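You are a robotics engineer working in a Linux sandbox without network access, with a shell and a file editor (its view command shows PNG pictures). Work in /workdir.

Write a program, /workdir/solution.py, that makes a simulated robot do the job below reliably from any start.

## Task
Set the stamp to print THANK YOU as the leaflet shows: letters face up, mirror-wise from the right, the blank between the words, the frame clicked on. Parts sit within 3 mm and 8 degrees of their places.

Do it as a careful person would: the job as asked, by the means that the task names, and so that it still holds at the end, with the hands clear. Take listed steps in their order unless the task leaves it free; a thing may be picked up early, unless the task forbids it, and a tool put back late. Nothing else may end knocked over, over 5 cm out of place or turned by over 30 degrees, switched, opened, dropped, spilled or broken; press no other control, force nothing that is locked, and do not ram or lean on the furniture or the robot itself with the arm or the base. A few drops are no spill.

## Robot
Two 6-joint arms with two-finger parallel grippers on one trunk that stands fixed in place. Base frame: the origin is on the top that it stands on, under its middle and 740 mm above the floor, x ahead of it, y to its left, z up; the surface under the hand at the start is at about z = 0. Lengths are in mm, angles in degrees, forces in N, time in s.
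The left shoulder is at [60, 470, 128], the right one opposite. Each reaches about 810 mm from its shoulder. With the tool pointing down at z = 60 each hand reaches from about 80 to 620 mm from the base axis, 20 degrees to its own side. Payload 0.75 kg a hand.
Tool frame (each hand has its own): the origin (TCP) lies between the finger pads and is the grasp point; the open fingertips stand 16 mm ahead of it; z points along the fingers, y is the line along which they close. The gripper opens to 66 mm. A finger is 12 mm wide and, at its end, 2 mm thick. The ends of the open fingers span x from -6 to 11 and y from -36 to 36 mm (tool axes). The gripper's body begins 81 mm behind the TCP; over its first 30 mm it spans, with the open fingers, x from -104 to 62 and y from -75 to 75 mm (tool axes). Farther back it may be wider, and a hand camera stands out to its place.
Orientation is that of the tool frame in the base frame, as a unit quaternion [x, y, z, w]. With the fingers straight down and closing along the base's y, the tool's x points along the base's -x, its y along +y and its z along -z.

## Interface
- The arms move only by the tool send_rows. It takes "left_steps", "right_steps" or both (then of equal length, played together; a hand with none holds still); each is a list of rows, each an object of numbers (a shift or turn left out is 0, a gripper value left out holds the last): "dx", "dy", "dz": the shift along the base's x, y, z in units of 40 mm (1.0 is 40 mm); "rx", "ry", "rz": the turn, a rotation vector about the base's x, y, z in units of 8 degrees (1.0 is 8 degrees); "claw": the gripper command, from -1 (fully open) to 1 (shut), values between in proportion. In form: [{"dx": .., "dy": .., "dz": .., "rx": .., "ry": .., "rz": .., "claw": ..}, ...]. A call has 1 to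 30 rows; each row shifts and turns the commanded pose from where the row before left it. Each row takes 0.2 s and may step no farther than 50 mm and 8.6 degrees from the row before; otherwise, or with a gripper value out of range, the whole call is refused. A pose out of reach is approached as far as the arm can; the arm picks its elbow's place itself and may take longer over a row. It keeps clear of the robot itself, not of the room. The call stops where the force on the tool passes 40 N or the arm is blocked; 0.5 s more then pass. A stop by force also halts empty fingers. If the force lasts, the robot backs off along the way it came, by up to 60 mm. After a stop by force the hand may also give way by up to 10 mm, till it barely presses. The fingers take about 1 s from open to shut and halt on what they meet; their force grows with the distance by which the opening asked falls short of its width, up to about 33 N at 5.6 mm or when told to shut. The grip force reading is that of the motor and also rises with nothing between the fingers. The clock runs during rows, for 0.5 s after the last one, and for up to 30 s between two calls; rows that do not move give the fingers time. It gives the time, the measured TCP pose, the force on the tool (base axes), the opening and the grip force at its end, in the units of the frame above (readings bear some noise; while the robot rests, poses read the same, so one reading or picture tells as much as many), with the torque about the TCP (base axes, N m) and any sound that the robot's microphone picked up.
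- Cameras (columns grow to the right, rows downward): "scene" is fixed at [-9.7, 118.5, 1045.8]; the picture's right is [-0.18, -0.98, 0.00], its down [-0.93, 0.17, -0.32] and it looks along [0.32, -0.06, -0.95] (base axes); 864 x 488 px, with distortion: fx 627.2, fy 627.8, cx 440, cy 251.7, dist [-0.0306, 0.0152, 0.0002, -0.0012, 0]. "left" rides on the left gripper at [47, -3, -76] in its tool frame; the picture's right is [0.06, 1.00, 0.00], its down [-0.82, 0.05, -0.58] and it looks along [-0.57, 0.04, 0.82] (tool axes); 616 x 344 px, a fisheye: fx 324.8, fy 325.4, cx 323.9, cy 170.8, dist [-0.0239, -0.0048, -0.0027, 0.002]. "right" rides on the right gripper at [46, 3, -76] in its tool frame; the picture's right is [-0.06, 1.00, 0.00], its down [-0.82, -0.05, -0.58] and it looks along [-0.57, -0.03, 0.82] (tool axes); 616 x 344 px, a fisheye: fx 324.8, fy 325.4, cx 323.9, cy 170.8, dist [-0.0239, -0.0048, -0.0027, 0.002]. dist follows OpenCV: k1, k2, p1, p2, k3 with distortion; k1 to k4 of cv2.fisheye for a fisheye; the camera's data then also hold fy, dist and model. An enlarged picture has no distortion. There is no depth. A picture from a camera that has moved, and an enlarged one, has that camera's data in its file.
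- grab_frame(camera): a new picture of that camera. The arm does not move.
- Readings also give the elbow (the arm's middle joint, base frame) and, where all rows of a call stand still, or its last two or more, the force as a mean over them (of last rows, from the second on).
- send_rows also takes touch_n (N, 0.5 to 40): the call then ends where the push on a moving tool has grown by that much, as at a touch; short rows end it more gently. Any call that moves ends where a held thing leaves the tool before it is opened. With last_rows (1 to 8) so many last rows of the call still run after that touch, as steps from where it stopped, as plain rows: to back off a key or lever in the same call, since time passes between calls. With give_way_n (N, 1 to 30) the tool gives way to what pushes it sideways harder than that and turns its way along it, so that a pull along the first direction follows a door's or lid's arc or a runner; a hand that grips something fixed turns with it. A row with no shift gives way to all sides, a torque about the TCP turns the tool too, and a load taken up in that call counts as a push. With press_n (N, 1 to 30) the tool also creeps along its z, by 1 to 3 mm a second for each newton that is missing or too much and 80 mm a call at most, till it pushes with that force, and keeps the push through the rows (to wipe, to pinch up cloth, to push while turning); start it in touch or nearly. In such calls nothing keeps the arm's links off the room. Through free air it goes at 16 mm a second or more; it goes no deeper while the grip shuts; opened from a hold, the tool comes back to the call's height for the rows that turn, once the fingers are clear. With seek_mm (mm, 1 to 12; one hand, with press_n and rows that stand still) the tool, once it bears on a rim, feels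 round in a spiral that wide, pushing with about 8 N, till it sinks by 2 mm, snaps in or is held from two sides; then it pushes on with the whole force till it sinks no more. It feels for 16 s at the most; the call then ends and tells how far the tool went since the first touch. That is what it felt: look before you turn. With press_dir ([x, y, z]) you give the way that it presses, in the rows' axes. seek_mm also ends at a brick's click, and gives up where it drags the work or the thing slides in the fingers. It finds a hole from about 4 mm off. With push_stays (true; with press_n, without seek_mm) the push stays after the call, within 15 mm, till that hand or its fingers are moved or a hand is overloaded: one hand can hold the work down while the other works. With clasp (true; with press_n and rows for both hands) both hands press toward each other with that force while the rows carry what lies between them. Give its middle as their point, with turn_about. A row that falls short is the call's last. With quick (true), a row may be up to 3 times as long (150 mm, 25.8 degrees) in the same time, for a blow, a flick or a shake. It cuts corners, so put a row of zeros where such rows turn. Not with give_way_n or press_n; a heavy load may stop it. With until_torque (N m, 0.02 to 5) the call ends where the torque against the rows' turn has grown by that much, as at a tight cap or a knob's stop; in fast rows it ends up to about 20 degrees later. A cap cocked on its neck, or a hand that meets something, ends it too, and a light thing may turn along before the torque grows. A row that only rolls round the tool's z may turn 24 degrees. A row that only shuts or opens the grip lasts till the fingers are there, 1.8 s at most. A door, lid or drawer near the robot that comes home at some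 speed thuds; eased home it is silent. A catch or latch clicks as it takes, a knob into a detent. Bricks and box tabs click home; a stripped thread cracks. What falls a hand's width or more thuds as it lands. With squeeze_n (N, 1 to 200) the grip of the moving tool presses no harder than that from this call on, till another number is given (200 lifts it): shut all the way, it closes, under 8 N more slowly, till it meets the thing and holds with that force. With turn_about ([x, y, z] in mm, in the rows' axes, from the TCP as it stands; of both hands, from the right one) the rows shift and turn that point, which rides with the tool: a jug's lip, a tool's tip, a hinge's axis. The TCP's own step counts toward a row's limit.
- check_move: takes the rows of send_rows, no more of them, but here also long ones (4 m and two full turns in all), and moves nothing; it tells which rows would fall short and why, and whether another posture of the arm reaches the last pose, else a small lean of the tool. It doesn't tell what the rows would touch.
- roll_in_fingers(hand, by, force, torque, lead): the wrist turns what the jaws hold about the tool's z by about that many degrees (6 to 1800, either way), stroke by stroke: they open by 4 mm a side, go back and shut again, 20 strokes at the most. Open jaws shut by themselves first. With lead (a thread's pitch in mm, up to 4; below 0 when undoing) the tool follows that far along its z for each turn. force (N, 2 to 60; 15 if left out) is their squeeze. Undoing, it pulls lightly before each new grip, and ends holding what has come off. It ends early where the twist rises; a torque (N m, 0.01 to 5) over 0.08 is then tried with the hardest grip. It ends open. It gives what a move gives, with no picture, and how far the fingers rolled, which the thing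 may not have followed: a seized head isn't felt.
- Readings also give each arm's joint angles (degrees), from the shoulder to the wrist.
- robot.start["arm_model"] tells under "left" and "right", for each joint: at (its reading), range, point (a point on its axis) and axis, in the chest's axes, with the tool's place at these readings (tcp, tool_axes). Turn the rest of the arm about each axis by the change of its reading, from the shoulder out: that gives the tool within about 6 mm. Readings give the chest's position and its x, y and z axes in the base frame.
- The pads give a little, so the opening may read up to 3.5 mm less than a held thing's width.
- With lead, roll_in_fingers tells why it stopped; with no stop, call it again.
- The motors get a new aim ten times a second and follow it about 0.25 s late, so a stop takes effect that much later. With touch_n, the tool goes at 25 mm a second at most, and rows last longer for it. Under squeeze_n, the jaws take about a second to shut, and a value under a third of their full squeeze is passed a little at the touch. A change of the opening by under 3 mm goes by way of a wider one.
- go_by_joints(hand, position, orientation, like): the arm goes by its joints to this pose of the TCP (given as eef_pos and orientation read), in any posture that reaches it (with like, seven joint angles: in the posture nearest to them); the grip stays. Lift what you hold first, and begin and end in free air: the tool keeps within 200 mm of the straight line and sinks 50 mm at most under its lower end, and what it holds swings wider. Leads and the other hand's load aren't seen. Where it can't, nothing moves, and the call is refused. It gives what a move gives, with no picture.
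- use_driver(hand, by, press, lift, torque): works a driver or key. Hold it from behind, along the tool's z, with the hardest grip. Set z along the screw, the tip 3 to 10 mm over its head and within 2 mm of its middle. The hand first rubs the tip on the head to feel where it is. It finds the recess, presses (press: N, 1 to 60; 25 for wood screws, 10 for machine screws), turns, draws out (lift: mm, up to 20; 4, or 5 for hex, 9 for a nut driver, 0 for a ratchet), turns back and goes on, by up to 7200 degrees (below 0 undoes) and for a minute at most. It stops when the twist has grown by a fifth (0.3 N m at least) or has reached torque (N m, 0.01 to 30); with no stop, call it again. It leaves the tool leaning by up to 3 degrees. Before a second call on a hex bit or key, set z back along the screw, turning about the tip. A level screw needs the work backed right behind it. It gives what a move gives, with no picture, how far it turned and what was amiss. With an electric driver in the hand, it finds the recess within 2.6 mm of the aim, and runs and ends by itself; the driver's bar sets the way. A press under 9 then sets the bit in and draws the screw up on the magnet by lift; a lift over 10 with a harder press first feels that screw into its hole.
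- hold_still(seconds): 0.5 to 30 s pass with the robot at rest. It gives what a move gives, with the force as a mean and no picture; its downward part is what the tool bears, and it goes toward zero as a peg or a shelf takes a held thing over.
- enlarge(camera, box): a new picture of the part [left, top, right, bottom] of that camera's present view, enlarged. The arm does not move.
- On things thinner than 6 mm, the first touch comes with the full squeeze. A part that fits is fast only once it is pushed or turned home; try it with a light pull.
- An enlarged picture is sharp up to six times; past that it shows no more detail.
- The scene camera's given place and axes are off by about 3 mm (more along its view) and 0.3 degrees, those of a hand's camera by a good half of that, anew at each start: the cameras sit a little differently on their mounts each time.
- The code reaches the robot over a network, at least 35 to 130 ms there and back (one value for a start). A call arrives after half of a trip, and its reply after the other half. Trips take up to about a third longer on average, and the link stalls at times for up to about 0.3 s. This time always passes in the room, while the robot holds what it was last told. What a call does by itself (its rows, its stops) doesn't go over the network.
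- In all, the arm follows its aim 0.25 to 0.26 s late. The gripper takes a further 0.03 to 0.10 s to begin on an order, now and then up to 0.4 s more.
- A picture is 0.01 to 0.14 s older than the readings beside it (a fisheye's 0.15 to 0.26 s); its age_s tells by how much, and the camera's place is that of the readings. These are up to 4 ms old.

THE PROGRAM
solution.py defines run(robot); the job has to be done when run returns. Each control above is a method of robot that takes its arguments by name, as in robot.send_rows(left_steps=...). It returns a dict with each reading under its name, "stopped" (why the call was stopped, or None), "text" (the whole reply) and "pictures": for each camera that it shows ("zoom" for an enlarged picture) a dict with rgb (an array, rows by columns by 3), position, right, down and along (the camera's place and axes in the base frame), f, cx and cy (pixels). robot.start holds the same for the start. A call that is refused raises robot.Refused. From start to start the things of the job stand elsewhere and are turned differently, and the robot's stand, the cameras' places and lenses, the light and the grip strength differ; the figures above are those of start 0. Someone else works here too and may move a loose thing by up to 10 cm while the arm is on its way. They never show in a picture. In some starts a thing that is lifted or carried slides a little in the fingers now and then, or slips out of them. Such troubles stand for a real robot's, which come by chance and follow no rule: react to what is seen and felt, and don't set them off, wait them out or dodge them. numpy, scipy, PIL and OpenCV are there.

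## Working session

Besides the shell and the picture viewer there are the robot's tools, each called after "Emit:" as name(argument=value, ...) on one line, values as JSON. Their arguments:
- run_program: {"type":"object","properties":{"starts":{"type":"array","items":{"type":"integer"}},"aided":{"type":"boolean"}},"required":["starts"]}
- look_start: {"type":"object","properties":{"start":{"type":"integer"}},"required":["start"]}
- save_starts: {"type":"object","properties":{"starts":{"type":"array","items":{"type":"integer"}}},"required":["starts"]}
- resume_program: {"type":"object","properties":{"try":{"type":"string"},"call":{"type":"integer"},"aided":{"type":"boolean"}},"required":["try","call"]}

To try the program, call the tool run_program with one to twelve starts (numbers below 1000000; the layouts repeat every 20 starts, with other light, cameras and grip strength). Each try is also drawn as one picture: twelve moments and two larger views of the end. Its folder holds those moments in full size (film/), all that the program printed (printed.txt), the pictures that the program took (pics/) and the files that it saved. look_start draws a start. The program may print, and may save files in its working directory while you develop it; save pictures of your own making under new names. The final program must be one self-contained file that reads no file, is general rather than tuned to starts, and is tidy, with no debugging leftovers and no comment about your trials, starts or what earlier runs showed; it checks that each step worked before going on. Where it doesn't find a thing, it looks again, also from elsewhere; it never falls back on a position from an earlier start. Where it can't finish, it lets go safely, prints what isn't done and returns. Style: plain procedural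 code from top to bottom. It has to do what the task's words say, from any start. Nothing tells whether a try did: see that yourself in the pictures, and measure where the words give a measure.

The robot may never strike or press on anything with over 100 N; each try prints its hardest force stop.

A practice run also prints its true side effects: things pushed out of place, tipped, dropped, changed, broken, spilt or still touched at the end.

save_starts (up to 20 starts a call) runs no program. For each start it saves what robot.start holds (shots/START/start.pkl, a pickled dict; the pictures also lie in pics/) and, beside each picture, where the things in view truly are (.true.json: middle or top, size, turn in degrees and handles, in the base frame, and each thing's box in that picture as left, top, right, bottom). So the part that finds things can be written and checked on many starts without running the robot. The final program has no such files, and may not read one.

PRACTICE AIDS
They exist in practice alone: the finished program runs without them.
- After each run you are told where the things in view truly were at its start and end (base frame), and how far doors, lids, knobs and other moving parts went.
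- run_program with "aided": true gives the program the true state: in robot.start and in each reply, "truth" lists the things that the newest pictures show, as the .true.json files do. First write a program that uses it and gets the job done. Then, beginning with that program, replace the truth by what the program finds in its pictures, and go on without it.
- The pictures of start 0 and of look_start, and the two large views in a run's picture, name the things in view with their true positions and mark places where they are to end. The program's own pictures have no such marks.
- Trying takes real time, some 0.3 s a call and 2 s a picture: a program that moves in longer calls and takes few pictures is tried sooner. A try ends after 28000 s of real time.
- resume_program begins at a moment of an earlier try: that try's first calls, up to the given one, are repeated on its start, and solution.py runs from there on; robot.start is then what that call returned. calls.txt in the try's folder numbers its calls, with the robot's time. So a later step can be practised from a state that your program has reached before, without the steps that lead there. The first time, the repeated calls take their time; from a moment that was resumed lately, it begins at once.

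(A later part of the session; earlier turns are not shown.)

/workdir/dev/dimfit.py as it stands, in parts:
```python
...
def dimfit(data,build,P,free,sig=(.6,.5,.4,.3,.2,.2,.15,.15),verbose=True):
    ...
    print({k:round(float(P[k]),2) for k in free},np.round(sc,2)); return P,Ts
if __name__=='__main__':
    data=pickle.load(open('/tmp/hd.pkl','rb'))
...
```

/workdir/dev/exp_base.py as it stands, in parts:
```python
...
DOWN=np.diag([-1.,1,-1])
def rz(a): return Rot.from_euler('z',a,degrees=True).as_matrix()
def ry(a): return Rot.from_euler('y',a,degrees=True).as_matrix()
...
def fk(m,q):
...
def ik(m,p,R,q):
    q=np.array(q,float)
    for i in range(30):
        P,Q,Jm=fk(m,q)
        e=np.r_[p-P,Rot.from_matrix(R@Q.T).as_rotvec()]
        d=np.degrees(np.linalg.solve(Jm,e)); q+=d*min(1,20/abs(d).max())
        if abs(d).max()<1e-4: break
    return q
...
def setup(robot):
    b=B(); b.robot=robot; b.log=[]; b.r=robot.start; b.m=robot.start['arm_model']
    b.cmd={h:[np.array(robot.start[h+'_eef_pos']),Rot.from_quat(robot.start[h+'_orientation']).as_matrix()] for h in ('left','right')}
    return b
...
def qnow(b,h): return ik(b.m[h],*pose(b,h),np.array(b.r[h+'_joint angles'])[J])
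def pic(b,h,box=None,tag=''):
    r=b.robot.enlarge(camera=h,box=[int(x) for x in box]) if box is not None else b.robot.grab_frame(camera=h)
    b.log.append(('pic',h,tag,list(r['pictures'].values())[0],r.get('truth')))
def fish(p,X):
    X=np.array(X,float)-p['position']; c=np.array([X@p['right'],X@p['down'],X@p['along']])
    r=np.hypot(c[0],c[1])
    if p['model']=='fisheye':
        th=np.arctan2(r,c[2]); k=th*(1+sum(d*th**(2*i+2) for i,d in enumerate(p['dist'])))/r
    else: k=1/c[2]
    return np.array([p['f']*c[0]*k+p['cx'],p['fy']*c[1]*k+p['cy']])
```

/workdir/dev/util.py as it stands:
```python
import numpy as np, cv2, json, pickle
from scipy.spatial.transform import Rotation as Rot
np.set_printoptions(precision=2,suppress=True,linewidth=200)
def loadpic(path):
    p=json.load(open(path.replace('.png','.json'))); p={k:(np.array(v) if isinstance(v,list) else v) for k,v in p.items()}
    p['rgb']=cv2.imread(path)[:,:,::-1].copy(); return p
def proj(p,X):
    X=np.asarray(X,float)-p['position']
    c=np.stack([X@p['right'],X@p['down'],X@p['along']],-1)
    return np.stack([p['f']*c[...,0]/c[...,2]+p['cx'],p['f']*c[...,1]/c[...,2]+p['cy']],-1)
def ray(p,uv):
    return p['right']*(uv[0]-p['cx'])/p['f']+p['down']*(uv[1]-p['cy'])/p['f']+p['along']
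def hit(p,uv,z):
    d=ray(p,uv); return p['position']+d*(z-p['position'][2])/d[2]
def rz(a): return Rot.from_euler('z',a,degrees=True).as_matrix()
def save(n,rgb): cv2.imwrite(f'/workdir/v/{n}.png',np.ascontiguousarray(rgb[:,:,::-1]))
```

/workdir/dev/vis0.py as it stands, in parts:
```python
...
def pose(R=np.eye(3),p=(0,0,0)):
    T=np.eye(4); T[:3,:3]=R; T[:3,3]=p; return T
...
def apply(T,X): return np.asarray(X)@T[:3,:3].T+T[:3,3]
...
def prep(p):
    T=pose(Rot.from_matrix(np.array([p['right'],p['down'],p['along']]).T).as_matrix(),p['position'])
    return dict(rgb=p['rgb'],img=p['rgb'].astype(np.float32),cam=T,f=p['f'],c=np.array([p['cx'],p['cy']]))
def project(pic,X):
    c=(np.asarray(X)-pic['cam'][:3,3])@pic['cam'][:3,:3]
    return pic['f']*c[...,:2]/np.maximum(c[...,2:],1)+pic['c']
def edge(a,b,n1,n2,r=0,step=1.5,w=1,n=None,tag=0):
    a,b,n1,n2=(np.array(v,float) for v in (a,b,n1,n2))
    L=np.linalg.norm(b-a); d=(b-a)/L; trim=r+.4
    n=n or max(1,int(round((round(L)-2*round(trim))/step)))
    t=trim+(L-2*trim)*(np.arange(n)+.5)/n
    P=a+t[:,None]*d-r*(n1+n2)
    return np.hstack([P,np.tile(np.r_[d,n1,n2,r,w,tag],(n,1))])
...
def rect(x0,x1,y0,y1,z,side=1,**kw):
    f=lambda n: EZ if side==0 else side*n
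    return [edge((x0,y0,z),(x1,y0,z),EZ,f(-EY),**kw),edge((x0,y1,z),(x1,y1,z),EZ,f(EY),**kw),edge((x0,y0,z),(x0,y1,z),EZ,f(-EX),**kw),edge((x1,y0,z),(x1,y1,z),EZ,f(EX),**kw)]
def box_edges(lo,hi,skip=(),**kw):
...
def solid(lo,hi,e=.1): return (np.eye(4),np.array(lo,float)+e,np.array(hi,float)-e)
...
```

View /workdir/v/a.png

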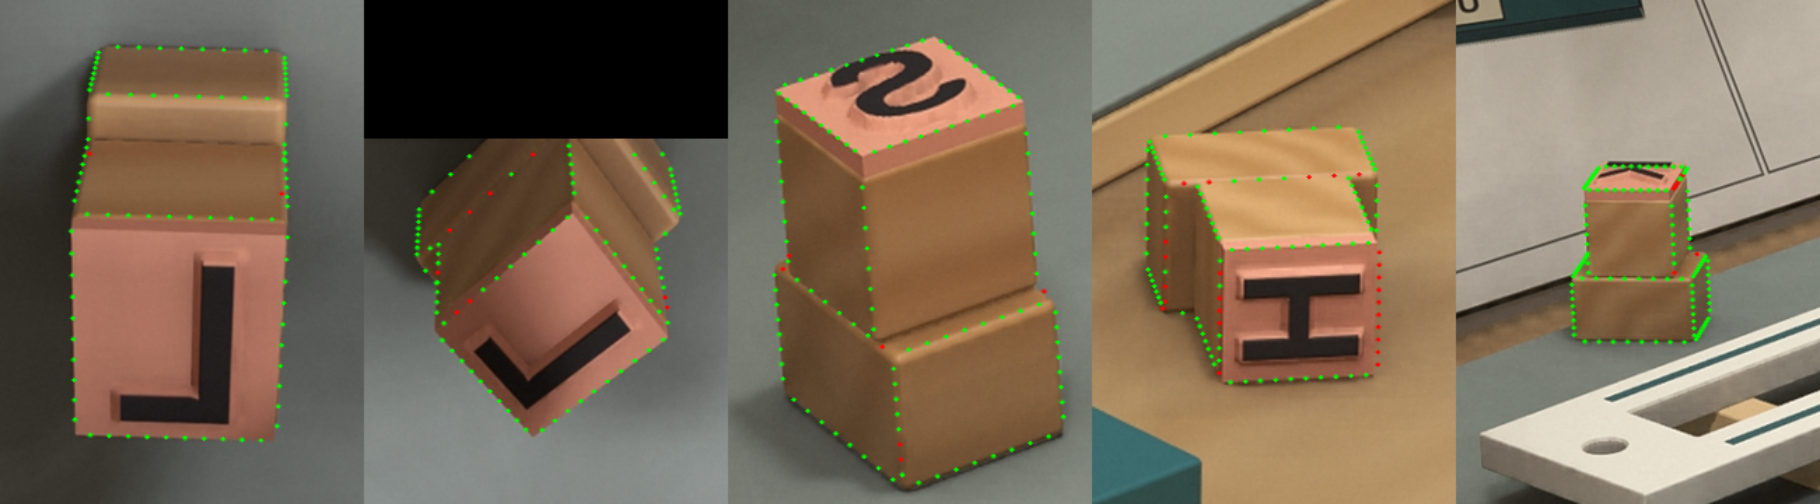

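```bash
cd /workdir; cat >> dev/exp_base.py <<'EOF'
LO=np.array([-175,-104,2,-175,-105,-175.]); HI=np.array([175,70,178,175,126,175.])
def solve(b,h,p,R):
    s=1 if h=='left' else -1
    az=np.degrees(np.arctan2(s*(470*s-p[1]),p[0]-60))
    q=ik(b.m[h],np.array(p,float),R,[az,20,75,0,85,0]); q=(q+180)%360-180
    P,Q,_=fk(b.m[h],q)
    return q if np.linalg.norm(P-p)<.1 and (q>LO+4).all() and (q<HI-4).all() else None
def travel(b,goals,claw=None,still=0):
    paths={}; n=1
    for h,(p,R) in goals.items():
        q1=solve(b,h,p,R); q0=qnow(b,h); paths[h]=(q0,q1,b.cmd[h][0],np.array(p,float),R)
        Rs=[fk(b.m[h],q0+(q1-q0)*s)[1] for s in np.linspace(0,1,11)]
        ang=max(np.degrees(Rot.from_matrix(x@y.T).magnitude()) for x,y in zip(Rs,Rs[1:]))*10
        n=max(n,int(np.ceil(max(ang/7.5,np.linalg.norm(b.cmd[h][0]-p)/40))))
    rows={}
    for h,(q0,q1,p0,p1,R1) in paths.items():
        R0=b.cmd[h][1]; off=Rot.from_matrix(R0@fk(b.m[h],q0)[1].T).as_rotvec(); rows[h]=[]; Rp=R0
        for i in range(1,n+1):
            R=Rot.from_rotvec(off*(1-i/n)).as_matrix()@fk(b.m[h],q0+(q1-q0)*i/n)[1]
            w=Rot.from_matrix(R@Rp.T).as_rotvec(degrees=True); Rp=R
            row=dict(zip(('dx','dy','dz','rx','ry','rz'),map(float,list((p1-p0)/40/n)+list(w/8))))
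            if claw is not None: row['claw']=claw
            rows[h].append(row)
        rows[h]+=[{'dx':0.}]*still
        b.cmd[h]=[p1,Rp]
    for i in range(0,n+still,30):
        b.r=b.robot.send_rows(**{h+'_steps':r[i:i+30] for h,r in rows.items()})
        if b.r['stopped']: print(b.r['text'])
    for h in goals: b.log.append(('travel',h,*b.cmd[h],{k:v for k,v in b.r.items() if k!='pictures'}))
EOF
cat dev/exp_base.py > solution.py; cat >> solution.py <<'EOF'
def run(robot):
    import time
    t0=time.time()
    b=setup(robot)
    for h in b.cmd: b.cmd[h][1]=DOWN
    truth={t['name']:t for t in robot.start['truth']}
    travel(b,{'left':([280,490,260],DOWN),'right':([280,-490,260],DOWN)})
    sc=robot.start['pictures']['scene']
    pic(b,'scene',None,'full')
    for t in b.log[-1][4]: truth[t['name']]=t
    pts=np.array([fish(sc,[x,y,15]) for x in range(50,521,20) for y in range(-410,401,20)])
    pts=pts[(pts>=0).all(1)&(pts<[864,488]).all(1)]
    k=sc['f']/np.linalg.norm(sc['position']-[290,0,0])
    w,hh=864*k/2.4,486*k/2.4; mg=22*k
    lo,hi=pts.min(0)-mg,pts.max(0)+mg
    nx,ny=(int(np.ceil((hi[i]-lo[i]-2*mg)/(s-2*mg))) for i,s in enumerate((w,hh)))
    for x in np.linspace(lo[0],hi[0]-w,nx):
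        for y in np.linspace(lo[1],hi[1]-hh,ny):
            if ((pts>[x+mg,y+mg])&(pts<[x+w-mg,y+hh-mg])).all(1).any():
                x0,y0=np.clip(x,0,864-w),np.clip(y,0,488-hh)
                pic(b,'scene',[x0,y0,x0+w,y0+hh],'tile')
    print('tiles',nx,ny,len(b.log),time.time()-t0)
    rng=np.random.default_rng(int(abs(sc['position'][0])*10))
    todo={h:sorted([t for n,t in truth.items() if 'block' in n and (t['centre'][1]>0)==(h=='left')],key=lambda t:-abs(t['centre'][1])) for h in ('left','right')}
    for h in ('left','right'):
        travel(b,{h:([280,330*(1 if h=='left' else -1),200],DOWN)})
        for t in todo[h]:
            c=np.array(t['centre']); opts=[]
            for flip in (0,180):
                yaw=t['yaw']+flip+rng.uniform(-8,8)
                pitch=rng.choice([0,0,0,-20,20]) if 200<c[0]<400 else 0
                R=rz(yaw)@ry(pitch)@DOWN
                p=c+[0,0,22]-R[:,2]*58+R[:,0]*15
                q=solve(b,h,p,R)
                if q is None: continue
                away=-R[:2,0]@([1,0] if c[0]>330 else -c[:2]/np.linalg.norm(c[:2]))
                opts.append((abs(q[5]-qnow(b,h)[5])+(away*300 if not 200<c[0]<400 else 0),p,R))
            if not opts: continue
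            _,p,R=min(opts,key=lambda o:o[0])
            if np.hypot(p[0],p[1])<135: continue
            travel(b,{h:(p,R)},still=1)
            pic(b,h,[230,0,410,180],t['name'])
        travel(b,{h:([280,330*(1 if h=='left' else -1),200],DOWN)})
    print('end',time.time()-t0)
    pickle.dump((truth,b.m,b.log),open('log.pkl','wb'))
EOF
```

```text
(no output)
```

Emit:
run_program(starts=[1,3,7,11,14,18], aided=true)

```text
start 1: the program ran to its end; ended at 48 s after 42 calls; force stops 0; side effects: none; picture: runs/005_start1/film.png
truly, at the start (base frame, mm): letter holder middle [192.0, 35.0, 23.0], turned 21.0 degrees; letter t block middle [159.0, -288.0, 15.0], turned -122.0 degrees; letter h block middle [299.0, 152.0, 24.0], turned -168.0 degrees; letter a block middle [149.0, -73.0, 15.0], turned 24.0 degrees; letter n block middle [374.0, 156.0, 24.0], turned 142.0 degrees; letter k block middle [429.0, -238.0, 24.0], turned 175.0 degrees; blank spacer block middle [228.0, 226.0, 22.0], turned 43.0 degrees; letter y block middle [281.0, -117.0, 24.0], turned 171.0 degrees; letter o block middle [234.0, -185.0, 24.0], turned -62.0 degrees; letter u block middle [417.0, 241.0, 24.0], turned -129.0 degrees; retaining frame middle [385.0, -25.0, 20.0], turned -90.0 degrees; stamp project board middle [340.0, -25.0, 9.0], turned -90.0 degrees; letter s block middle [275.0, 235.0, 24.0], turned -99.0 degrees; letter l block middle [340.0, -235.0, 24.0], turned 94.0 degrees; letter e block middle [275.0, -285.0, 24.0], turned -84.0 degrees; stamp leaflet middle [601.0, 71.0, 133.0], turned -92.0 degrees
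truly, at the end (base frame, mm): letter holder middle [192.0, 35.0, 23.0], turned 21.0 degrees; letter t block middle [159.0, -288.0, 15.0], turned -122.0 degrees; letter h block middle [299.0, 152.0, 24.0], turned -168.0 degrees; letter a block middle [149.0, -73.0, 15.0], turned 24.0 degrees; letter n block middle [374.0, 156.0, 24.0], turned 142.0 degrees; letter k block middle [429.0, -238.0, 24.0], turned 175.0 degrees; blank spacer block middle [228.0, 226.0, 22.0], turned 43.0 degrees; letter y block middle [281.0, -117.0, 24.0], turned 171.0 degrees; letter o block middle [234.0, -185.0, 24.0], turned -62.0 degrees; letter u block middle [417.0, 241.0, 24.0], turned -129.0 degrees; retaining frame middle [385.0, -25.0, 20.0], turned -90.0 degrees; letter e block middle [275.0, -285.0, 24.0], turned -84.0 degrees; letter s block middle [275.0, 235.0, 24.0], turned -99.0 degrees; letter l block middle [340.0, -235.0, 24.0], turned 94.0 degrees; teal t-shirt middle [359.0, -528.0, 36.0], its own corners (two of the hem, then the upper outer ends) [[355.0, -449.0, 5.0], [363.0, -521.0, 5.0], [261.0, -577.0, 5.0], [436.0, -473.0, 5.0]], the middle of its top edge [336.0, -612.0, 9.0], 20% lying open; shirt basket middle [350.0, -525.0, 25.0], turned -180.0 degrees
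tiles 3 4 15 39.768970012664795
end 130.04176664352417

start 3: the program ran to its end; ended at 44 s after 34 calls; force stops 0; side effects: none; picture: runs/005_start3/film.png
truly, at the start (base frame, mm): letter holder middle [243.0, 44.0, 25.0], turned 170.0 degrees; letter t block middle [383.0, -297.0, 24.0], turned -45.0 degrees; letter h block middle [192.0, -54.0, 7.0], turned 52.0 degrees; letter a block middle [379.0, -227.0, 24.0], turned -177.0 degrees; letter n block middle [412.0, 94.0, 24.0], turned 43.0 degrees; letter k block middle [453.0, -3.0, 24.0], turned -52.0 degrees; blank spacer block middle [376.0, 239.0, 22.0], turned -118.0 degrees; letter y block middle [168.0, 170.0, 15.0], turned -128.0 degrees; letter o block middle [183.0, -218.0, 10.0], turned -93.0 degrees; letter u block middle [228.0, -136.0, 24.0], turned -125.0 degrees; retaining frame middle [389.0, -36.0, 20.0], turned -90.0 degrees; letter l block middle [345.0, -247.0, 24.0], turned 94.0 degrees; stamp project board middle [344.0, -37.0, 9.0], turned -90.0 degrees; letter e block middle [281.0, -297.0, 24.0], turned -84.0 degrees; letter s block middle [277.0, 223.0, 24.0], turned -99.0 degrees; stamp leaflet middle [587.0, -19.0, 133.0], turned -92.0 degrees
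truly, at the end (base frame, mm): letter holder middle [243.0, 44.0, 25.0], turned 170.0 degrees; letter t block middle [383.0, -297.0, 24.0], turned -45.0 degrees; letter h block middle [192.0, -54.0, 7.0], turned 52.0 degrees; letter a block middle [379.0, -227.0, 24.0], turned -177.0 degrees; letter n block middle [412.0, 94.0, 24.0], turned 43.0 degrees; letter k block middle [453.0, -3.0, 24.0], turned -52.0 degrees; blank spacer block middle [376.0, 239.0, 22.0], turned -118.0 degrees; letter y block middle [168.0, 170.0, 15.0], turned -128.0 degrees; letter o block middle [183.0, -218.0, 10.0], turned -93.0 degrees; letter u block middle [228.0, -136.0, 24.0], turned -125.0 degrees; retaining frame middle [389.0, -36.0, 20.0], turned -90.0 degrees; letter e block middle [281.0, -297.0, 24.0], turned -84.0 degrees; letter l block middle [345.0, -247.0, 24.0], turned 94.0 degrees; letter s block middle [277.0, 223.0, 24.0], turned -99.0 degrees; teal t-shirt middle [360.0, -528.0, 36.0], its own corners (two of the hem, then the upper outer ends) [[355.0, -449.0, 5.0], [363.0, -521.0, 5.0], [261.0, -577.0, 5.0], [436.0, -473.0, 5.0]], the middle of its top edge [336.0, -612.0, 9.0], 20% lying open; shirt basket middle [350.0, -525.0, 25.0], turned -180.0 degrees
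tiles 3 2 9 20.60438871383667
end 107.2201554775238

start 7: the program ran to its end; ended at 51 s after 45 calls; force stops 0; side effects: none; picture: runs/005_start7/film.png
truly, at the start (base frame, mm): letter holder middle [194.0, -63.0, 23.0], turned -172.0 degrees; letter t block middle [414.0, -360.0, 15.0], turned -151.0 degrees; letter h block middle [232.0, 175.0, 24.0], turned -27.0 degrees; letter a block middle [301.0, -203.0, 24.0], turned -102.0 degrees; letter n block middle [379.0, 167.0, 24.0], turned 21.0 degrees; letter k block middle [454.0, -73.0, 24.0], turned 157.0 degrees; blank spacer block middle [415.0, 327.0, 10.0], turned 158.0 degrees; letter y block middle [192.0, 52.0, 15.0], turned 3.0 degrees; letter o block middle [430.0, -135.0, 24.0], turned -37.0 degrees; letter u block middle [179.0, 238.0, 10.0], turned 61.0 degrees; retaining frame middle [385.0, -25.0, 20.0], turned -90.0 degrees; stamp project board middle [340.0, -25.0, 9.0], turned -90.0 degrees; letter s block middle [275.0, 235.0, 24.0], turned -99.0 degrees; letter l block middle [340.0, -235.0, 24.0], turned 94.0 degrees; stamp leaflet middle [589.0, -77.0, 133.0], turned -88.0 degrees; letter e block middle [275.0, -285.0, 24.0], turned -84.0 degrees
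truly, at the end (base frame, mm): letter holder middle [194.0, -63.0, 23.0], turned -172.0 degrees; letter t block middle [414.0, -360.0, 15.0], turned -151.0 degrees; letter h block middle [232.0, 175.0, 24.0], turned -27.0 degrees; letter a block middle [301.0, -203.0, 24.0], turned -102.0 degrees; letter n block middle [379.0, 167.0, 24.0], turned 21.0 degrees; letter k block middle [454.0, -73.0, 24.0], turned 157.0 degrees; blank spacer block middle [415.0, 327.0, 10.0], turned 158.0 degrees; letter y block middle [192.0, 52.0, 15.0], turned 3.0 degrees; letter o block middle [430.0, -135.0, 24.0], turned -37.0 degrees; letter u block middle [179.0, 238.0, 10.0], turned 61.0 degrees; retaining frame middle [385.0, -25.0, 20.0], turned -90.0 degrees; letter e block middle [275.0, -285.0, 24.0], turned -84.0 degrees; letter s block middle [275.0, 235.0, 24.0], turned -99.0 degrees; letter l block middle [340.0, -235.0, 24.0], turned 94.0 degrees; teal t-shirt middle [360.0, -528.0, 36.0], its own corners (two of the hem, then the upper outer ends) [[355.0, -449.0, 5.0], [363.0, -521.0, 5.0], [261.0, -577.0, 5.0], [436.0, -473.0, 5.0]], the middle of its top edge [336.0, -612.0, 9.0], 20% lying open; shirt basket middle [350.0, -525.0, 25.0], turned -180.0 degrees
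tiles 3 5 17 47.109365701675415
end 144.41989374160767

start 11: the program ran to its end; ended at 54 s after 41 calls; force stops 0; side effects: none; picture: runs/005_start11/film.png
truly, at the start (base frame, mm): letter holder middle [283.0, -10.0, 25.0], turned -90.0 degrees; letter t block middle [451.0, 118.0, 24.0], turned -12.0 degrees; letter h block middle [426.0, 288.0, 24.0], turned -62.0 degrees; letter a block middle [135.0, 10.0, 15.0], turned 73.0 degrees; letter n block middle [393.0, 254.0, 24.0], turned 89.0 degrees; letter k block middle [115.0, -203.0, 15.0], turned 65.0 degrees; blank spacer block middle [199.0, 123.0, 7.0], turned 115.0 degrees; letter y block middle [244.0, -147.0, 24.0], turned 177.0 degrees; letter o block middle [190.0, 36.0, 7.0], turned 162.0 degrees; letter u block middle [432.0, 230.0, 24.0], turned -176.0 degrees; retaining frame middle [386.0, -11.0, 20.0], turned -90.0 degrees; stamp project board middle [341.0, -10.0, 9.0], turned -90.0 degrees; letter s block middle [279.0, 250.0, 24.0], turned -99.0 degrees; letter l block middle [340.0, -220.0, 24.0], turned 94.0 degrees; stamp leaflet middle [588.0, -73.0, 133.0], turned -91.0 degrees; letter e block middle [274.0, -270.0, 24.0], turned -84.0 degrees
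truly, at the end (base frame, mm): letter holder middle [283.0, -10.0, 25.0], turned -90.0 degrees; letter t block middle [451.0, 118.0, 24.0], turned -12.0 degrees; letter h block middle [426.0, 288.0, 24.0], turned -62.0 degrees; letter a block middle [135.0, 10.0, 15.0], turned 73.0 degrees; letter n block middle [393.0, 254.0, 24.0], turned 89.0 degrees; letter k block middle [115.0, -203.0, 15.0], turned 65.0 degrees; blank spacer block middle [199.0, 123.0, 7.0], turned 115.0 degrees; letter y block middle [244.0, -147.0, 24.0], turned 177.0 degrees; letter o block middle [190.0, 36.0, 7.0], turned 162.0 degrees; letter u block middle [432.0, 230.0, 24.0], turned -176.0 degrees; retaining frame middle [386.0, -11.0, 20.0], turned -90.0 degrees; letter e block middle [274.0, -270.0, 24.0], turned -84.0 degrees; letter s block middle [279.0, 250.0, 24.0], turned -99.0 degrees; letter l block middle [340.0, -220.0, 24.0], turned 94.0 degrees; teal t-shirt middle [359.0, -528.0, 36.0], its own corners (two of the hem, then the upper outer ends) [[355.0, -449.0, 5.0], [363.0, -521.0, 5.0], [261.0, -577.0, 5.0], [436.0, -473.0, 5.0]], the middle of its top edge [336.0, -612.0, 9.0], 20% lying open; shirt basket middle [350.0, -525.0, 25.0], turned -180.0 degrees
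tiles 3 4 15 33.494385957717896
end 128.6025664806366

start 14: the program ran to its end; ended at 48 s after 45 calls; force stops 0; side effects: none; picture: runs/005_start14/film.png
truly, at the start (base frame, mm): letter holder middle [282.0, -25.0, 25.0], turned -90.0 degrees; letter t block middle [383.0, 118.0, 24.0], turned -64.0 degrees; letter h block middle [373.0, 305.0, 7.0], turned 23.0 degrees; letter a block middle [235.0, -296.0, 24.0], turned -9.0 degrees; letter n block middle [336.0, 234.0, 24.0], turned -64.0 degrees; letter k block middle [412.0, -235.0, 24.0], turned 158.0 degrees; blank spacer block middle [441.0, 141.0, 22.0], turned -73.0 degrees; letter y block middle [167.0, -9.0, 15.0], turned -102.0 degrees; letter o block middle [435.0, -127.0, 24.0], turned 158.0 degrees; letter u block middle [206.0, 174.0, 15.0], turned -113.0 degrees; retaining frame middle [385.0, -25.0, 20.0], turned -90.0 degrees; letter s block middle [275.0, 235.0, 24.0], turned -99.0 degrees; stamp project board middle [340.0, -25.0, 9.0], turned -90.0 degrees; letter l block middle [340.0, -235.0, 24.0], turned 94.0 degrees; letter e block middle [275.0, -285.0, 24.0], turned -84.0 degrees; stamp leaflet middle [599.0, -122.0, 133.0], turned -89.0 degrees
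truly, at the end (base frame, mm): letter holder middle [282.0, -25.0, 25.0], turned -90.0 degrees; letter t block middle [383.0, 118.0, 24.0], turned -64.0 degrees; letter h block middle [373.0, 305.0, 7.0], turned 23.0 degrees; letter a block middle [235.0, -296.0, 24.0], turned -9.0 degrees; letter n block middle [336.0, 234.0, 24.0], turned -64.0 degrees; letter k block middle [412.0, -235.0, 24.0], turned 158.0 degrees; blank spacer block middle [441.0, 141.0, 22.0], turned -73.0 degrees; letter y block middle [167.0, -9.0, 15.0], turned -102.0 degrees; letter o block middle [435.0, -127.0, 24.0], turned 158.0 degrees; letter u block middle [206.0, 174.0, 15.0], turned -113.0 degrees; retaining frame middle [385.0, -25.0, 20.0], turned -90.0 degrees; letter e block middle [275.0, -285.0, 24.0], turned -84.0 degrees; letter s block middle [275.0, 235.0, 24.0], turned -99.0 degrees; letter l block middle [340.0, -235.0, 24.0], turned 94.0 degrees; teal t-shirt middle [360.0, -528.0, 36.0], its own corners (two of the hem, then the upper outer ends) [[355.0, -449.0, 5.0], [363.0, -521.0, 5.0], [261.0, -577.0, 5.0], [436.0, -473.0, 5.0]], the middle of its top edge [336.0, -612.0, 9.0], 20% lying open; shirt basket middle [350.0, -525.0, 25.0], turned -180.0 degrees
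tiles 3 5 17 45.380890130996704
end 139.58202266693115

start 18: the program ran to its end; ended at 57 s after 44 calls; force stops 0; side effects: none; picture: runs/005_start18/film.png
truly, at the start (base frame, mm): letter holder middle [217.0, -21.0, 25.0], turned -123.0 degrees; letter t block middle [207.0, -322.0, 15.0], turned -98.0 degrees; letter h block middle [434.0, 28.0, 24.0], turned -109.0 degrees; letter a block middle [286.0, -367.0, 7.0], turned -1.0 degrees; letter n block middle [432.0, 98.0, 24.0], turned 166.0 degrees; letter k block middle [95.0, -146.0, 15.0], turned -138.0 degrees; blank spacer block middle [338.0, 349.0, 13.0], turned -96.0 degrees; letter y block middle [190.0, 138.0, 15.0], turned -90.0 degrees; letter o block middle [274.0, -234.0, 24.0], turned 133.0 degrees; letter u block middle [393.0, 141.0, 24.0], turned -154.0 degrees; retaining frame middle [385.0, -25.0, 20.0], turned -90.0 degrees; letter l block middle [340.0, -235.0, 24.0], turned 94.0 degrees; letter s block middle [275.0, 235.0, 24.0], turned -99.0 degrees; letter e block middle [275.0, -285.0, 24.0], turned -84.0 degrees; stamp project board middle [340.0, -25.0, 9.0], turned -90.0 degrees; stamp leaflet middle [615.0, -91.0, 133.0], turned -87.0 degrees
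truly, at the end (base frame, mm): letter holder middle [217.0, -21.0, 25.0], turned -123.0 degrees; letter t block middle [207.0, -322.0, 15.0], turned -98.0 degrees; letter h block middle [434.0, 28.0, 24.0], turned -109.0 degrees; letter a block middle [286.0, -367.0, 7.0], turned -1.0 degrees; letter n block middle [432.0, 98.0, 24.0], turned 166.0 degrees; letter k block middle [95.0, -146.0, 15.0], turned -138.0 degrees; blank spacer block middle [338.0, 349.0, 13.0], turned -96.0 degrees; letter y block middle [190.0, 138.0, 15.0], turned -90.0 degrees; letter o block middle [274.0, -234.0, 24.0], turned 133.0 degrees; letter u block middle [393.0, 141.0, 24.0], turned -154.0 degrees; retaining frame middle [385.0, -25.0, 20.0], turned -90.0 degrees; letter e block middle [275.0, -285.0, 24.0], turned -84.0 degrees; letter s block middle [275.0, 235.0, 24.0], turned -99.0 degrees; letter l block middle [340.0, -235.0, 24.0], turned 94.0 degrees; teal t-shirt middle [360.0, -528.0, 36.0], its own corners (two of the hem, then the upper outer ends) [[355.0, -449.0, 5.0], [363.0, -521.0, 5.0], [261.0, -577.0, 5.0], [436.0, -473.0, 5.0]], the middle of its top edge [336.0, -612.0, 9.0], 20% lying open; shirt basket middle [350.0, -525.0, 25.0], turned -180.0 degrees
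tiles 3 4 15 40.30241346359253
end 148.5373682975769
```

```bash
cd /workdir; ls runs; tail -n 3 runs/00[5-9]*/printed.txt runs/01*/printed.txt | cut -c1-300; stat -c '%n %y' runs/*/log.pkl runs/*/solution.py
```

```text
002_start3
003_start4
004_start4
005_start1
005_start11
005_start14
005_start18
005_start3
005_start7
==> runs/005_start1/printed.txt <==
tiles 3 4 15 39.768970012664795
end 130.04176664352417

==> runs/005_start11/printed.txt <==
tiles 3 4 15 33.494385957717896
end 128.6025664806366

==> runs/005_start14/printed.txt <==
tiles 3 5 17 45.380890130996704
end 139.58202266693115

==> runs/005_start18/printed.txt <==
tiles 3 4 15 40.30241346359253
end 148.5373682975769

==> runs/005_start3/printed.txt <==
tiles 3 2 9 20.60438871383667
end 107.2201554775238

==> runs/005_start7/printed.txt <==
tiles 3 5 17 47.109365701675415
end 144.41989374160767
runs/003_start4/log.pkl 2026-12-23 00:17:06.296551682 +0000
runs/004_start4/log.pkl 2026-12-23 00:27:18.364524195 +0000
runs/005_start1/log.pkl 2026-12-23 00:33:36.668507206 +0000
runs/005_start11/log.pkl 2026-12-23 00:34:15.828505447 +0000
runs/005_start14/log.pkl 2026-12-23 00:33:45.500506809 +0000
runs/005_start18/log.pkl 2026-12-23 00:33:51.872506523 +0000
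runs/005_start3/log.pkl 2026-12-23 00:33:58.880506208 +0000
runs/005_start7/log.pkl 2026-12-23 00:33:50.932506565 +0000
runs/002_start3/solution.py 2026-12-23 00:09:44.094970616 +0000
runs/003_start4/solution.py 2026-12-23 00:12:12.865042275 +0000
runs/004_start4/solution.py 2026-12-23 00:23:26.463470170 +0000
runs/005_start1/solution.py 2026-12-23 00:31:25.700537418 +0000
runs/005_start11/solution.py 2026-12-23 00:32:06.172696688 +0000
runs/005_start14/solution.py 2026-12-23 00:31:24.912173924 +0000
runs/005_start18/solution.py 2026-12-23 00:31:22.220601612 +0000
runs/005_start3/solution.py 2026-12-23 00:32:10.619294435 +0000
runs/005_start7/solution.py 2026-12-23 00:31:25.603340708 +0000tail: cannot open 'runs/01*/printed.txt' for reading: No such file or directory
```

```bash
cd /workdir
python3 -c "
import sys; sys.path.insert(0,'dev'); from util import *
rows=[]
for s in (1,3,7,11,14,18):
    truth,M,log=pickle.load(open(f'runs/005_start{s}/log.pkl','rb'))
    L=[cv2.resize(e[3]['rgb'],(154,154),interpolation=cv2.INTER_AREA) for e in log if e[0]=='pic' and 'block' in e[2]]
    L+=[L[0]*0]*(12-len(L)); rows.append(np.hstack(L))
save('a',np.vstack(rows))
truth,M,log=pickle.load(open(f'runs/005_start11/log.pkl','rb'))
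L=[cv2.resize(e[3]['rgb'],(432,243),interpolation=cv2.INTER_AREA) for e in log if e[0]=='pic' and e[2] in('tile','full')]
L+=[L[0]*0]*(-len(L)%4)
save('b',np.vstack([np.hstack(L[i:i+4]) for i in range(0,len(L),4)]))
"
```

```text
(no output)
```

View /workdir/v/a.png

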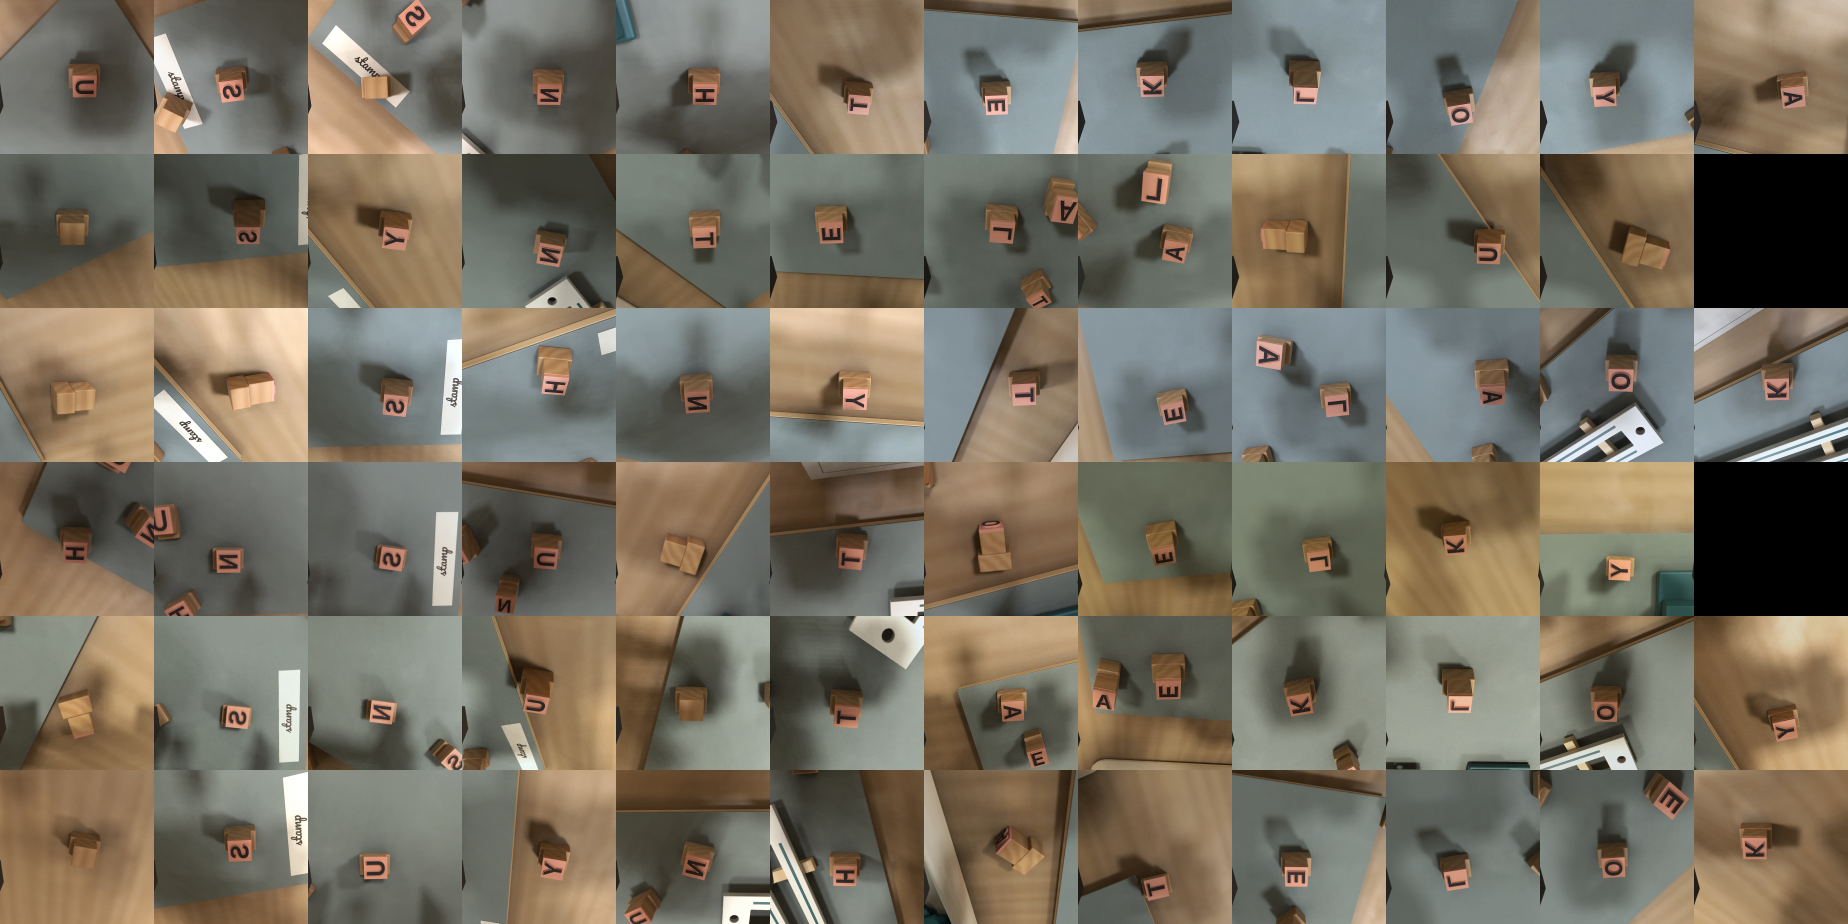

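View /workdir/v/b.png

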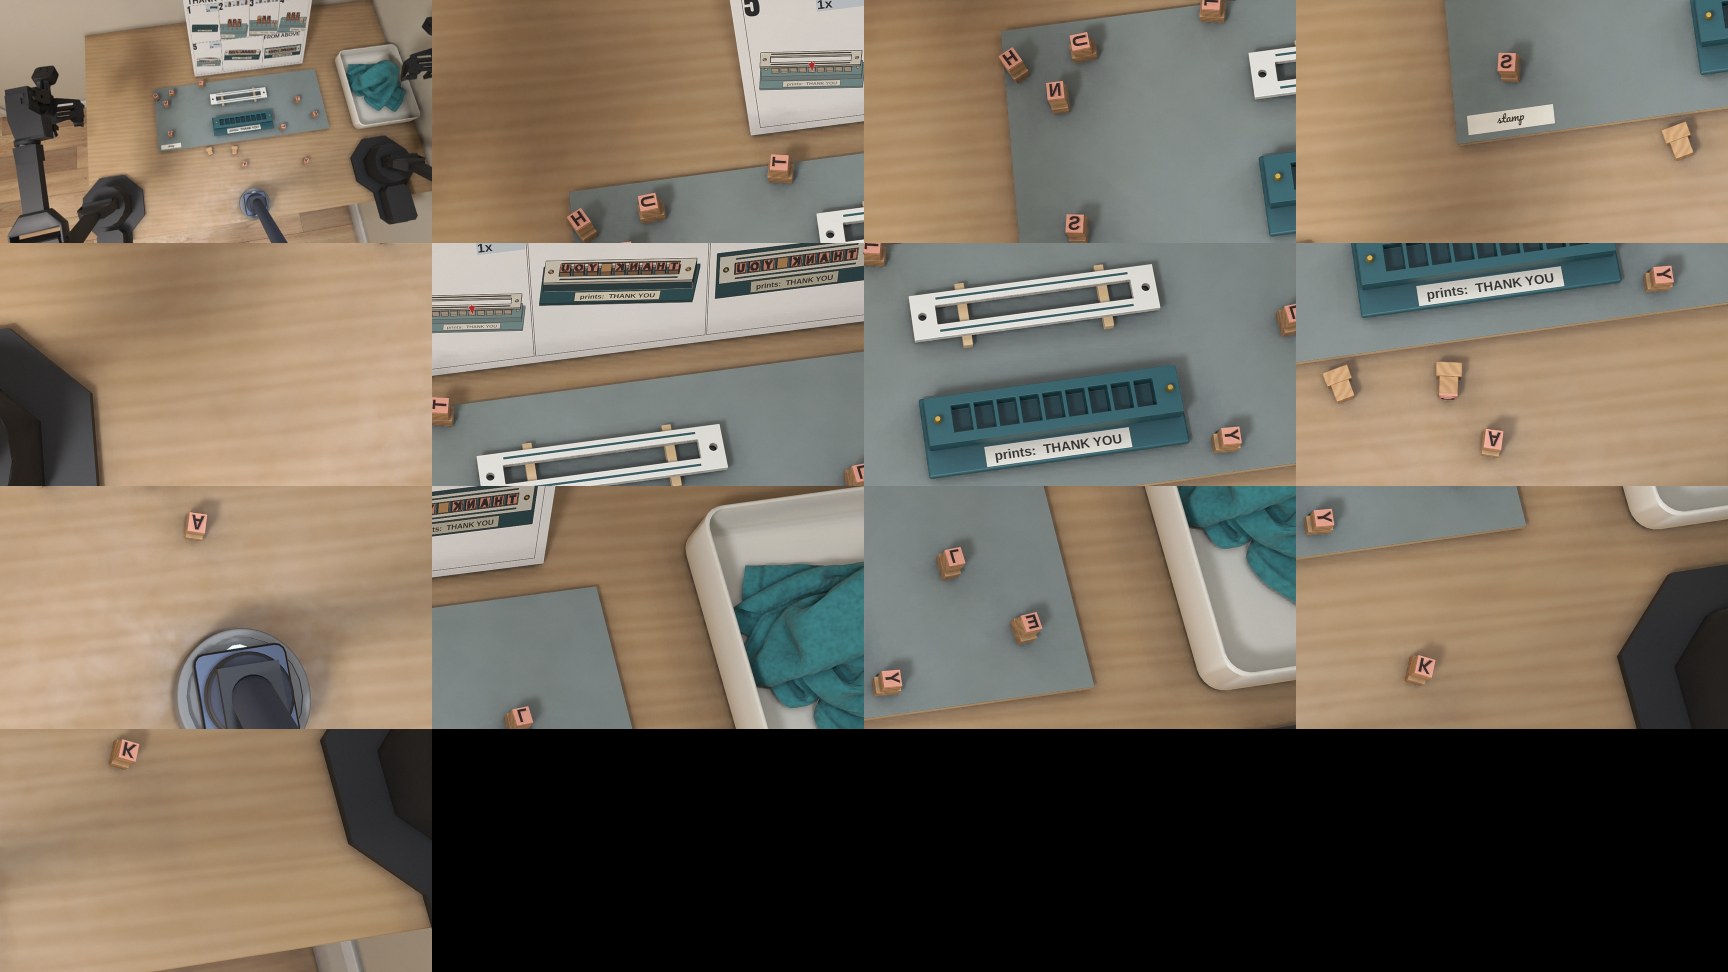

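```bash
cd /workdir; cat > dev/a5.py <<'EOF'
import sys; sys.path.insert(0,'dev'); from dimfit import *
def block2(P,blank=False,glyph=None):
    g=type('P',(),P)
    e=box_edges((-g.fx,-g.fy,0),(g.fx,g.fy,g.fz),r=g.rf,n=8,tag=1)+box_edges((-g.hx,-g.hy,g.fz),(g.hx,g.hy,g.hz),r=g.rh,n=8,skip=('bottom',) if blank else ('bottom','top'),tag=2)
    B=[solid((-g.fx,-g.fy,0),(g.fx,g.fy,g.fz),.35),solid((-g.hx,-g.hy,0),(g.hx,g.hy,g.hz),.3)]
    if not blank:
        e+=rect(-g.px,g.px,-g.py,g.py,g.pz,n=10,tag=3); B.append(solid((-g.px,-g.py,g.hz-1),(g.px,g.py,g.pz),.05))
        for n,a,b in ((EX,g.px,g.py),(-EX,g.px,g.py),(EY,g.py,g.px),(-EY,g.py,g.px)):
            t=np.cross(EZ,n); e.append(edge(n*a-t*b+EZ*g.pb,n*a+t*b+EZ*g.pb,n,n,n=8,tag=4))
        for poly in glyph or []:
            poly=np.array(poly,float)*g.ls
            for a,b in zip(poly,np.roll(poly,1,0)):
                L=np.linalg.norm(np.subtract(a,b))/g.ls; n=max(1,int(round(L/1.5))); d=np.r_[b-a,0]/np.linalg.norm(b-a)
                for k in range(n): e.append(np.r_[a+(b-a)*(k+.5)/n,g.lz,d,EZ,EZ,0,min(1,L/n),5][None])
    return dict(edges=np.vstack(e),boxes=B)
P=dict(fx=7,fy=10.5,fz=11.8,hx=7,hy=7.5,hz=26,px=6.8,py=7.3,pz=27.7,pb=26,rf=.7,rh=.5,ls=1,lz=29)
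if __name__=='__main__':
  data=[]
  for s in (1,3,7,11,14,18):
    truth,M,log=pickle.load(open(f'runs/005_start{s}/log.pkl','rb'))
    for e in log:
        if e[0]!='pic': r=e[4]; continue
        if 'block' not in e[2]: continue
        t=truth[e[2]]
        if t['tilt']: continue
        pic=prep(e[3]); blank='blank' in e[2]; Mo=block2(P,blank)
        T0=pose(rz(t['yaw']),t['centre'][:2]+[t['foot_top_z'][0]]); best=[]
        for dx in range(-12,13,3):
            for dy in range(-12,13,3):
                T=T0.copy(); T[:2,3]+=dx,dy
                T,sc,m=fit(pic,Mo,T,sigmas=(1.5,1,.6),prior=(10,10,5,5,5,10)); best.append((sc,T))
        best.sort(key=lambda x:-x[0])
        best=[fit(pic,Mo,T,sigmas=(1,.7,.5,.3,.2,.15,.15)) for _,T in best[:8]]
        T,sc,m=max(best,key=lambda x:x[1])
        data.append(dict(s=s,h=e[1],name=e[2].split()[1 if not blank else 0],raw=e[3],T=T,T0=T0,r=r,sc=sc,arm=M[e[1]]))
  pickle.dump(data,open('dev/looks.pkl','wb'))
  print(np.round([d['sc'] for d in data],2))
  P2,Ts=dimfit([(prep(d['raw']),d['T'],dict(blank=d['name']=='blank')) for d in data if d['sc']>.6],block2,P,['fy','fz','hx','hy','px','py','pz','rf','rh'],sig=(.2,.15,.15,.1,.1))
EOF
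time python3 dev/a5.py
```

```text
[0.65 0.91 0.86 0.86 0.91 0.84 0.88 0.88 0.9  0.86 0.89 0.88 0.83 0.74 0.81 0.85 0.78 0.84 0.84 0.85 0.8  0.85 0.47 0.85 0.88 0.8  0.87 0.88 0.85 0.83 0.86 0.7  0.78 0.82 0.79 0.82 0.78 0.81 0.78
 0.84 0.84 0.94 0.75 0.85 0.79 0.88 0.88 0.8  0.89 0.88 0.9  0.74 0.81 0.88 0.83 0.79 0.83 0.81 0.84 0.82 0.8  0.75]
{'fy': 10.38, 'fz': 11.76, 'hx': 7.0, 'hy': 7.4, 'px': 6.71, 'py': 7.23, 'pz': 27.86, 'rf': 1.11, 'rh': 0.77} [0.68 0.93 0.88 0.87 0.93 0.89 0.93 0.94 0.94 0.89 0.94 0.89 0.84 0.81 0.85 0.89 0.82 0.86 0.84 0.85 0.85 0.91 0.88 0.88 0.89 0.86 0.89 0.86 0.9  0.91 0.74 0.86 0.83 0.87 0.89 0.8  0.83 0.83 0.86
 0.85 0.95 0.82 0.89 0.85 0.9  0.9  0.86 0.95 0.92 0.92 0.75 0.85 0.93 0.85 0.87 0.85 0.83 0.9  0.87 0.88 0.75]
real	0m33.569s
user	0m33.286s
sys	0m0.452s
```

```bash
cd /workdir; cat > dev/a6.py <<'EOF'
import sys; sys.path.insert(0,'dev'); from a5 import *
P.update(fy=10.45,fz=11.8,hy=7.45,px=6.75,py=7.25,pz=27.8,rf=1.0,rh=.7)
data=pickle.load(open('dev/looks.pkl','rb'))
S=20; g=(np.arange(16*S)+.5)/S-8; X,Y=np.meshgrid(g,-g)
def face(pic,T,z=29):
    uv=project(pic,apply(T,np.stack([X,Y,0*X+z],-1))).astype(np.float32); return cv2.remap(pic['img'],uv[...,0],uv[...,1],cv2.INTER_CUBIC)
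G={}; ims=[]; ims2=[]
for L in 'thankyousle':
    A=[]
    for d in data:
        if d['name']!=L or d['sc']<.72: continue
        pic=prep(d['raw']); T,s,m=fit(pic,block2(P),d['T'],sigmas=(.2,.15,.1,.1)); f=face(pic,T)[...,0]
        inner=f[30:-30,30:-30]; lo,hi=np.percentile(inner,[8,75]); A.append(np.clip((hi-f)/(hi-lo),0,1).astype(np.float32))
    mask=np.zeros(A[0].shape,np.uint8); mask[28:-28,32:-32]=1
    Ws=[]
    for a in A:
        W=np.eye(2,3,dtype=np.float32); cv2.findTransformECC(A[0],a,W,cv2.MOTION_AFFINE,(3,60,1e-6),mask,5); Ws.append(np.vstack([W,[0,0,1]]))
    Wm=inv(np.mean(Ws,0))
    avg=np.mean([cv2.warpAffine(a,(W@Wm)[:2],a.shape[::-1],flags=cv2.INTER_LINEAR|cv2.WARP_INVERSE_MAP) for a,W in zip(A,Ws)],0)
    bw=(avg>.6).astype(np.uint8); bw[:24]=bw[-24:]=0; bw[:,:28]=bw[:,-28:]=0
    cs,_=cv2.findContours(cv2.resize(cv2.GaussianBlur(avg*cv2.dilate(bw,np.ones((7,7))),(0,0),.7),None,fx=4,fy=4).__gt__(.58).astype(np.uint8),cv2.RETR_LIST,cv2.CHAIN_APPROX_NONE)
    cs=[cv2.approxPolyDP(c,9 if L in 'ous' else 16,True)[:,0] for c in cs if cv2.contourArea(c)>4000]
    G[L]=[np.c_[(c[:,0]+.5)/S/4-8,8-(c[:,1]+.5)/S/4] for c in cs]
    im=cv2.cvtColor((255-avg*200).astype(np.uint8),cv2.COLOR_GRAY2RGB); cv2.polylines(im,[c//4 for c in cs],True,(255,0,0),1); ims.append(im)
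    print(L,len(A),[np.round(p,2).tolist() for p in G[L]] if L not in 'ous' else (np.vstack(G[L]).min(0),np.vstack(G[L]).max(0),[len(p) for p in G[L]]))
ims.append(ims[0]*0); save('a',np.vstack([np.hstack(ims[:6]),np.hstack(ims[6:])])); pickle.dump(G,open('dev/glyphs.pkl','wb'))
EOF
python3 dev/a6.py
```

```text
t 6 [[[3.96, 5.49], [-4.07, 5.38], [-3.97, 3.81], [-1.01, 3.63], [-0.86, -5.44], [1.08, -5.28], [1.02, 3.62], [3.98, 3.77]]]
h 2 [[[-4.11, 5.48], [-4.09, -5.42], [-2.12, -5.41], [-2.09, -0.79], [1.88, -0.72], [2.14, -0.99], [2.16, -5.36], [4.02, -5.44], [4.03, 5.47], [2.14, 5.44], [2.12, 1.41], [1.81, 1.17], [-2.03, 1.19], [-2.12, 5.39]]]
a 4 [[[-0.03, 3.61], [1.22, -0.97], [-1.36, -0.83]], [[-1.17, 5.49], [-4.62, -5.36], [-2.72, -5.39], [-2.07, -3.31], [-1.51, -2.67], [1.72, -2.72], [2.71, -5.46], [4.63, -5.46], [1.21, 5.38]]]
n 6 [[[4.02, 5.44], [1.77, 5.36], [-2.37, -2.77], [-2.38, 5.33], [-4.07, 5.41], [-4.06, -5.42], [-1.74, -5.38], [2.33, 2.71], [2.32, -5.28], [4.07, -5.37]]]
k 5 [[[4.43, 5.49], [2.33, 5.47], [2.47, 0.67], [-1.81, 5.44], [-4.13, 5.47], [-0.09, 0.81], [-4.41, -5.46], [-2.14, -5.42], [1.32, -0.48], [2.42, -1.47], [2.38, -5.42], [4.47, -5.42]]]
y 6 [[[-4.32, 5.51], [-1.01, -0.97], [-0.98, -5.39], [0.97, -5.48], [1.07, -0.97], [4.39, 5.44], [2.32, 5.46], [0.02, 0.94], [-2.24, 5.43]]]
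o 4 (array([-4.92, -5.46]), array([4.61, 5.46]), [16, 20])
u 4 (array([-4.18, -5.39]), array([4.14, 5.48]), [22])
s 6 (array([-4.17, -5.46]), array([4.11, 5.53]), [46])
l 6 [[[3.51, 5.44], [1.47, 5.41], [1.54, -3.63], [-3.93, -3.92], [-4.03, -5.39], [3.54, -5.42]]]
e 6 [[[-3.57, 5.48], [-3.53, 3.81], [1.91, 3.64], [1.84, 1.01], [-3.26, 0.79], [-3.11, -0.78], [1.84, -0.87], [1.89, -3.57], [-3.81, -3.69], [-3.91, -5.41], [3.97, -5.41], [4.01, 5.38]]]
```

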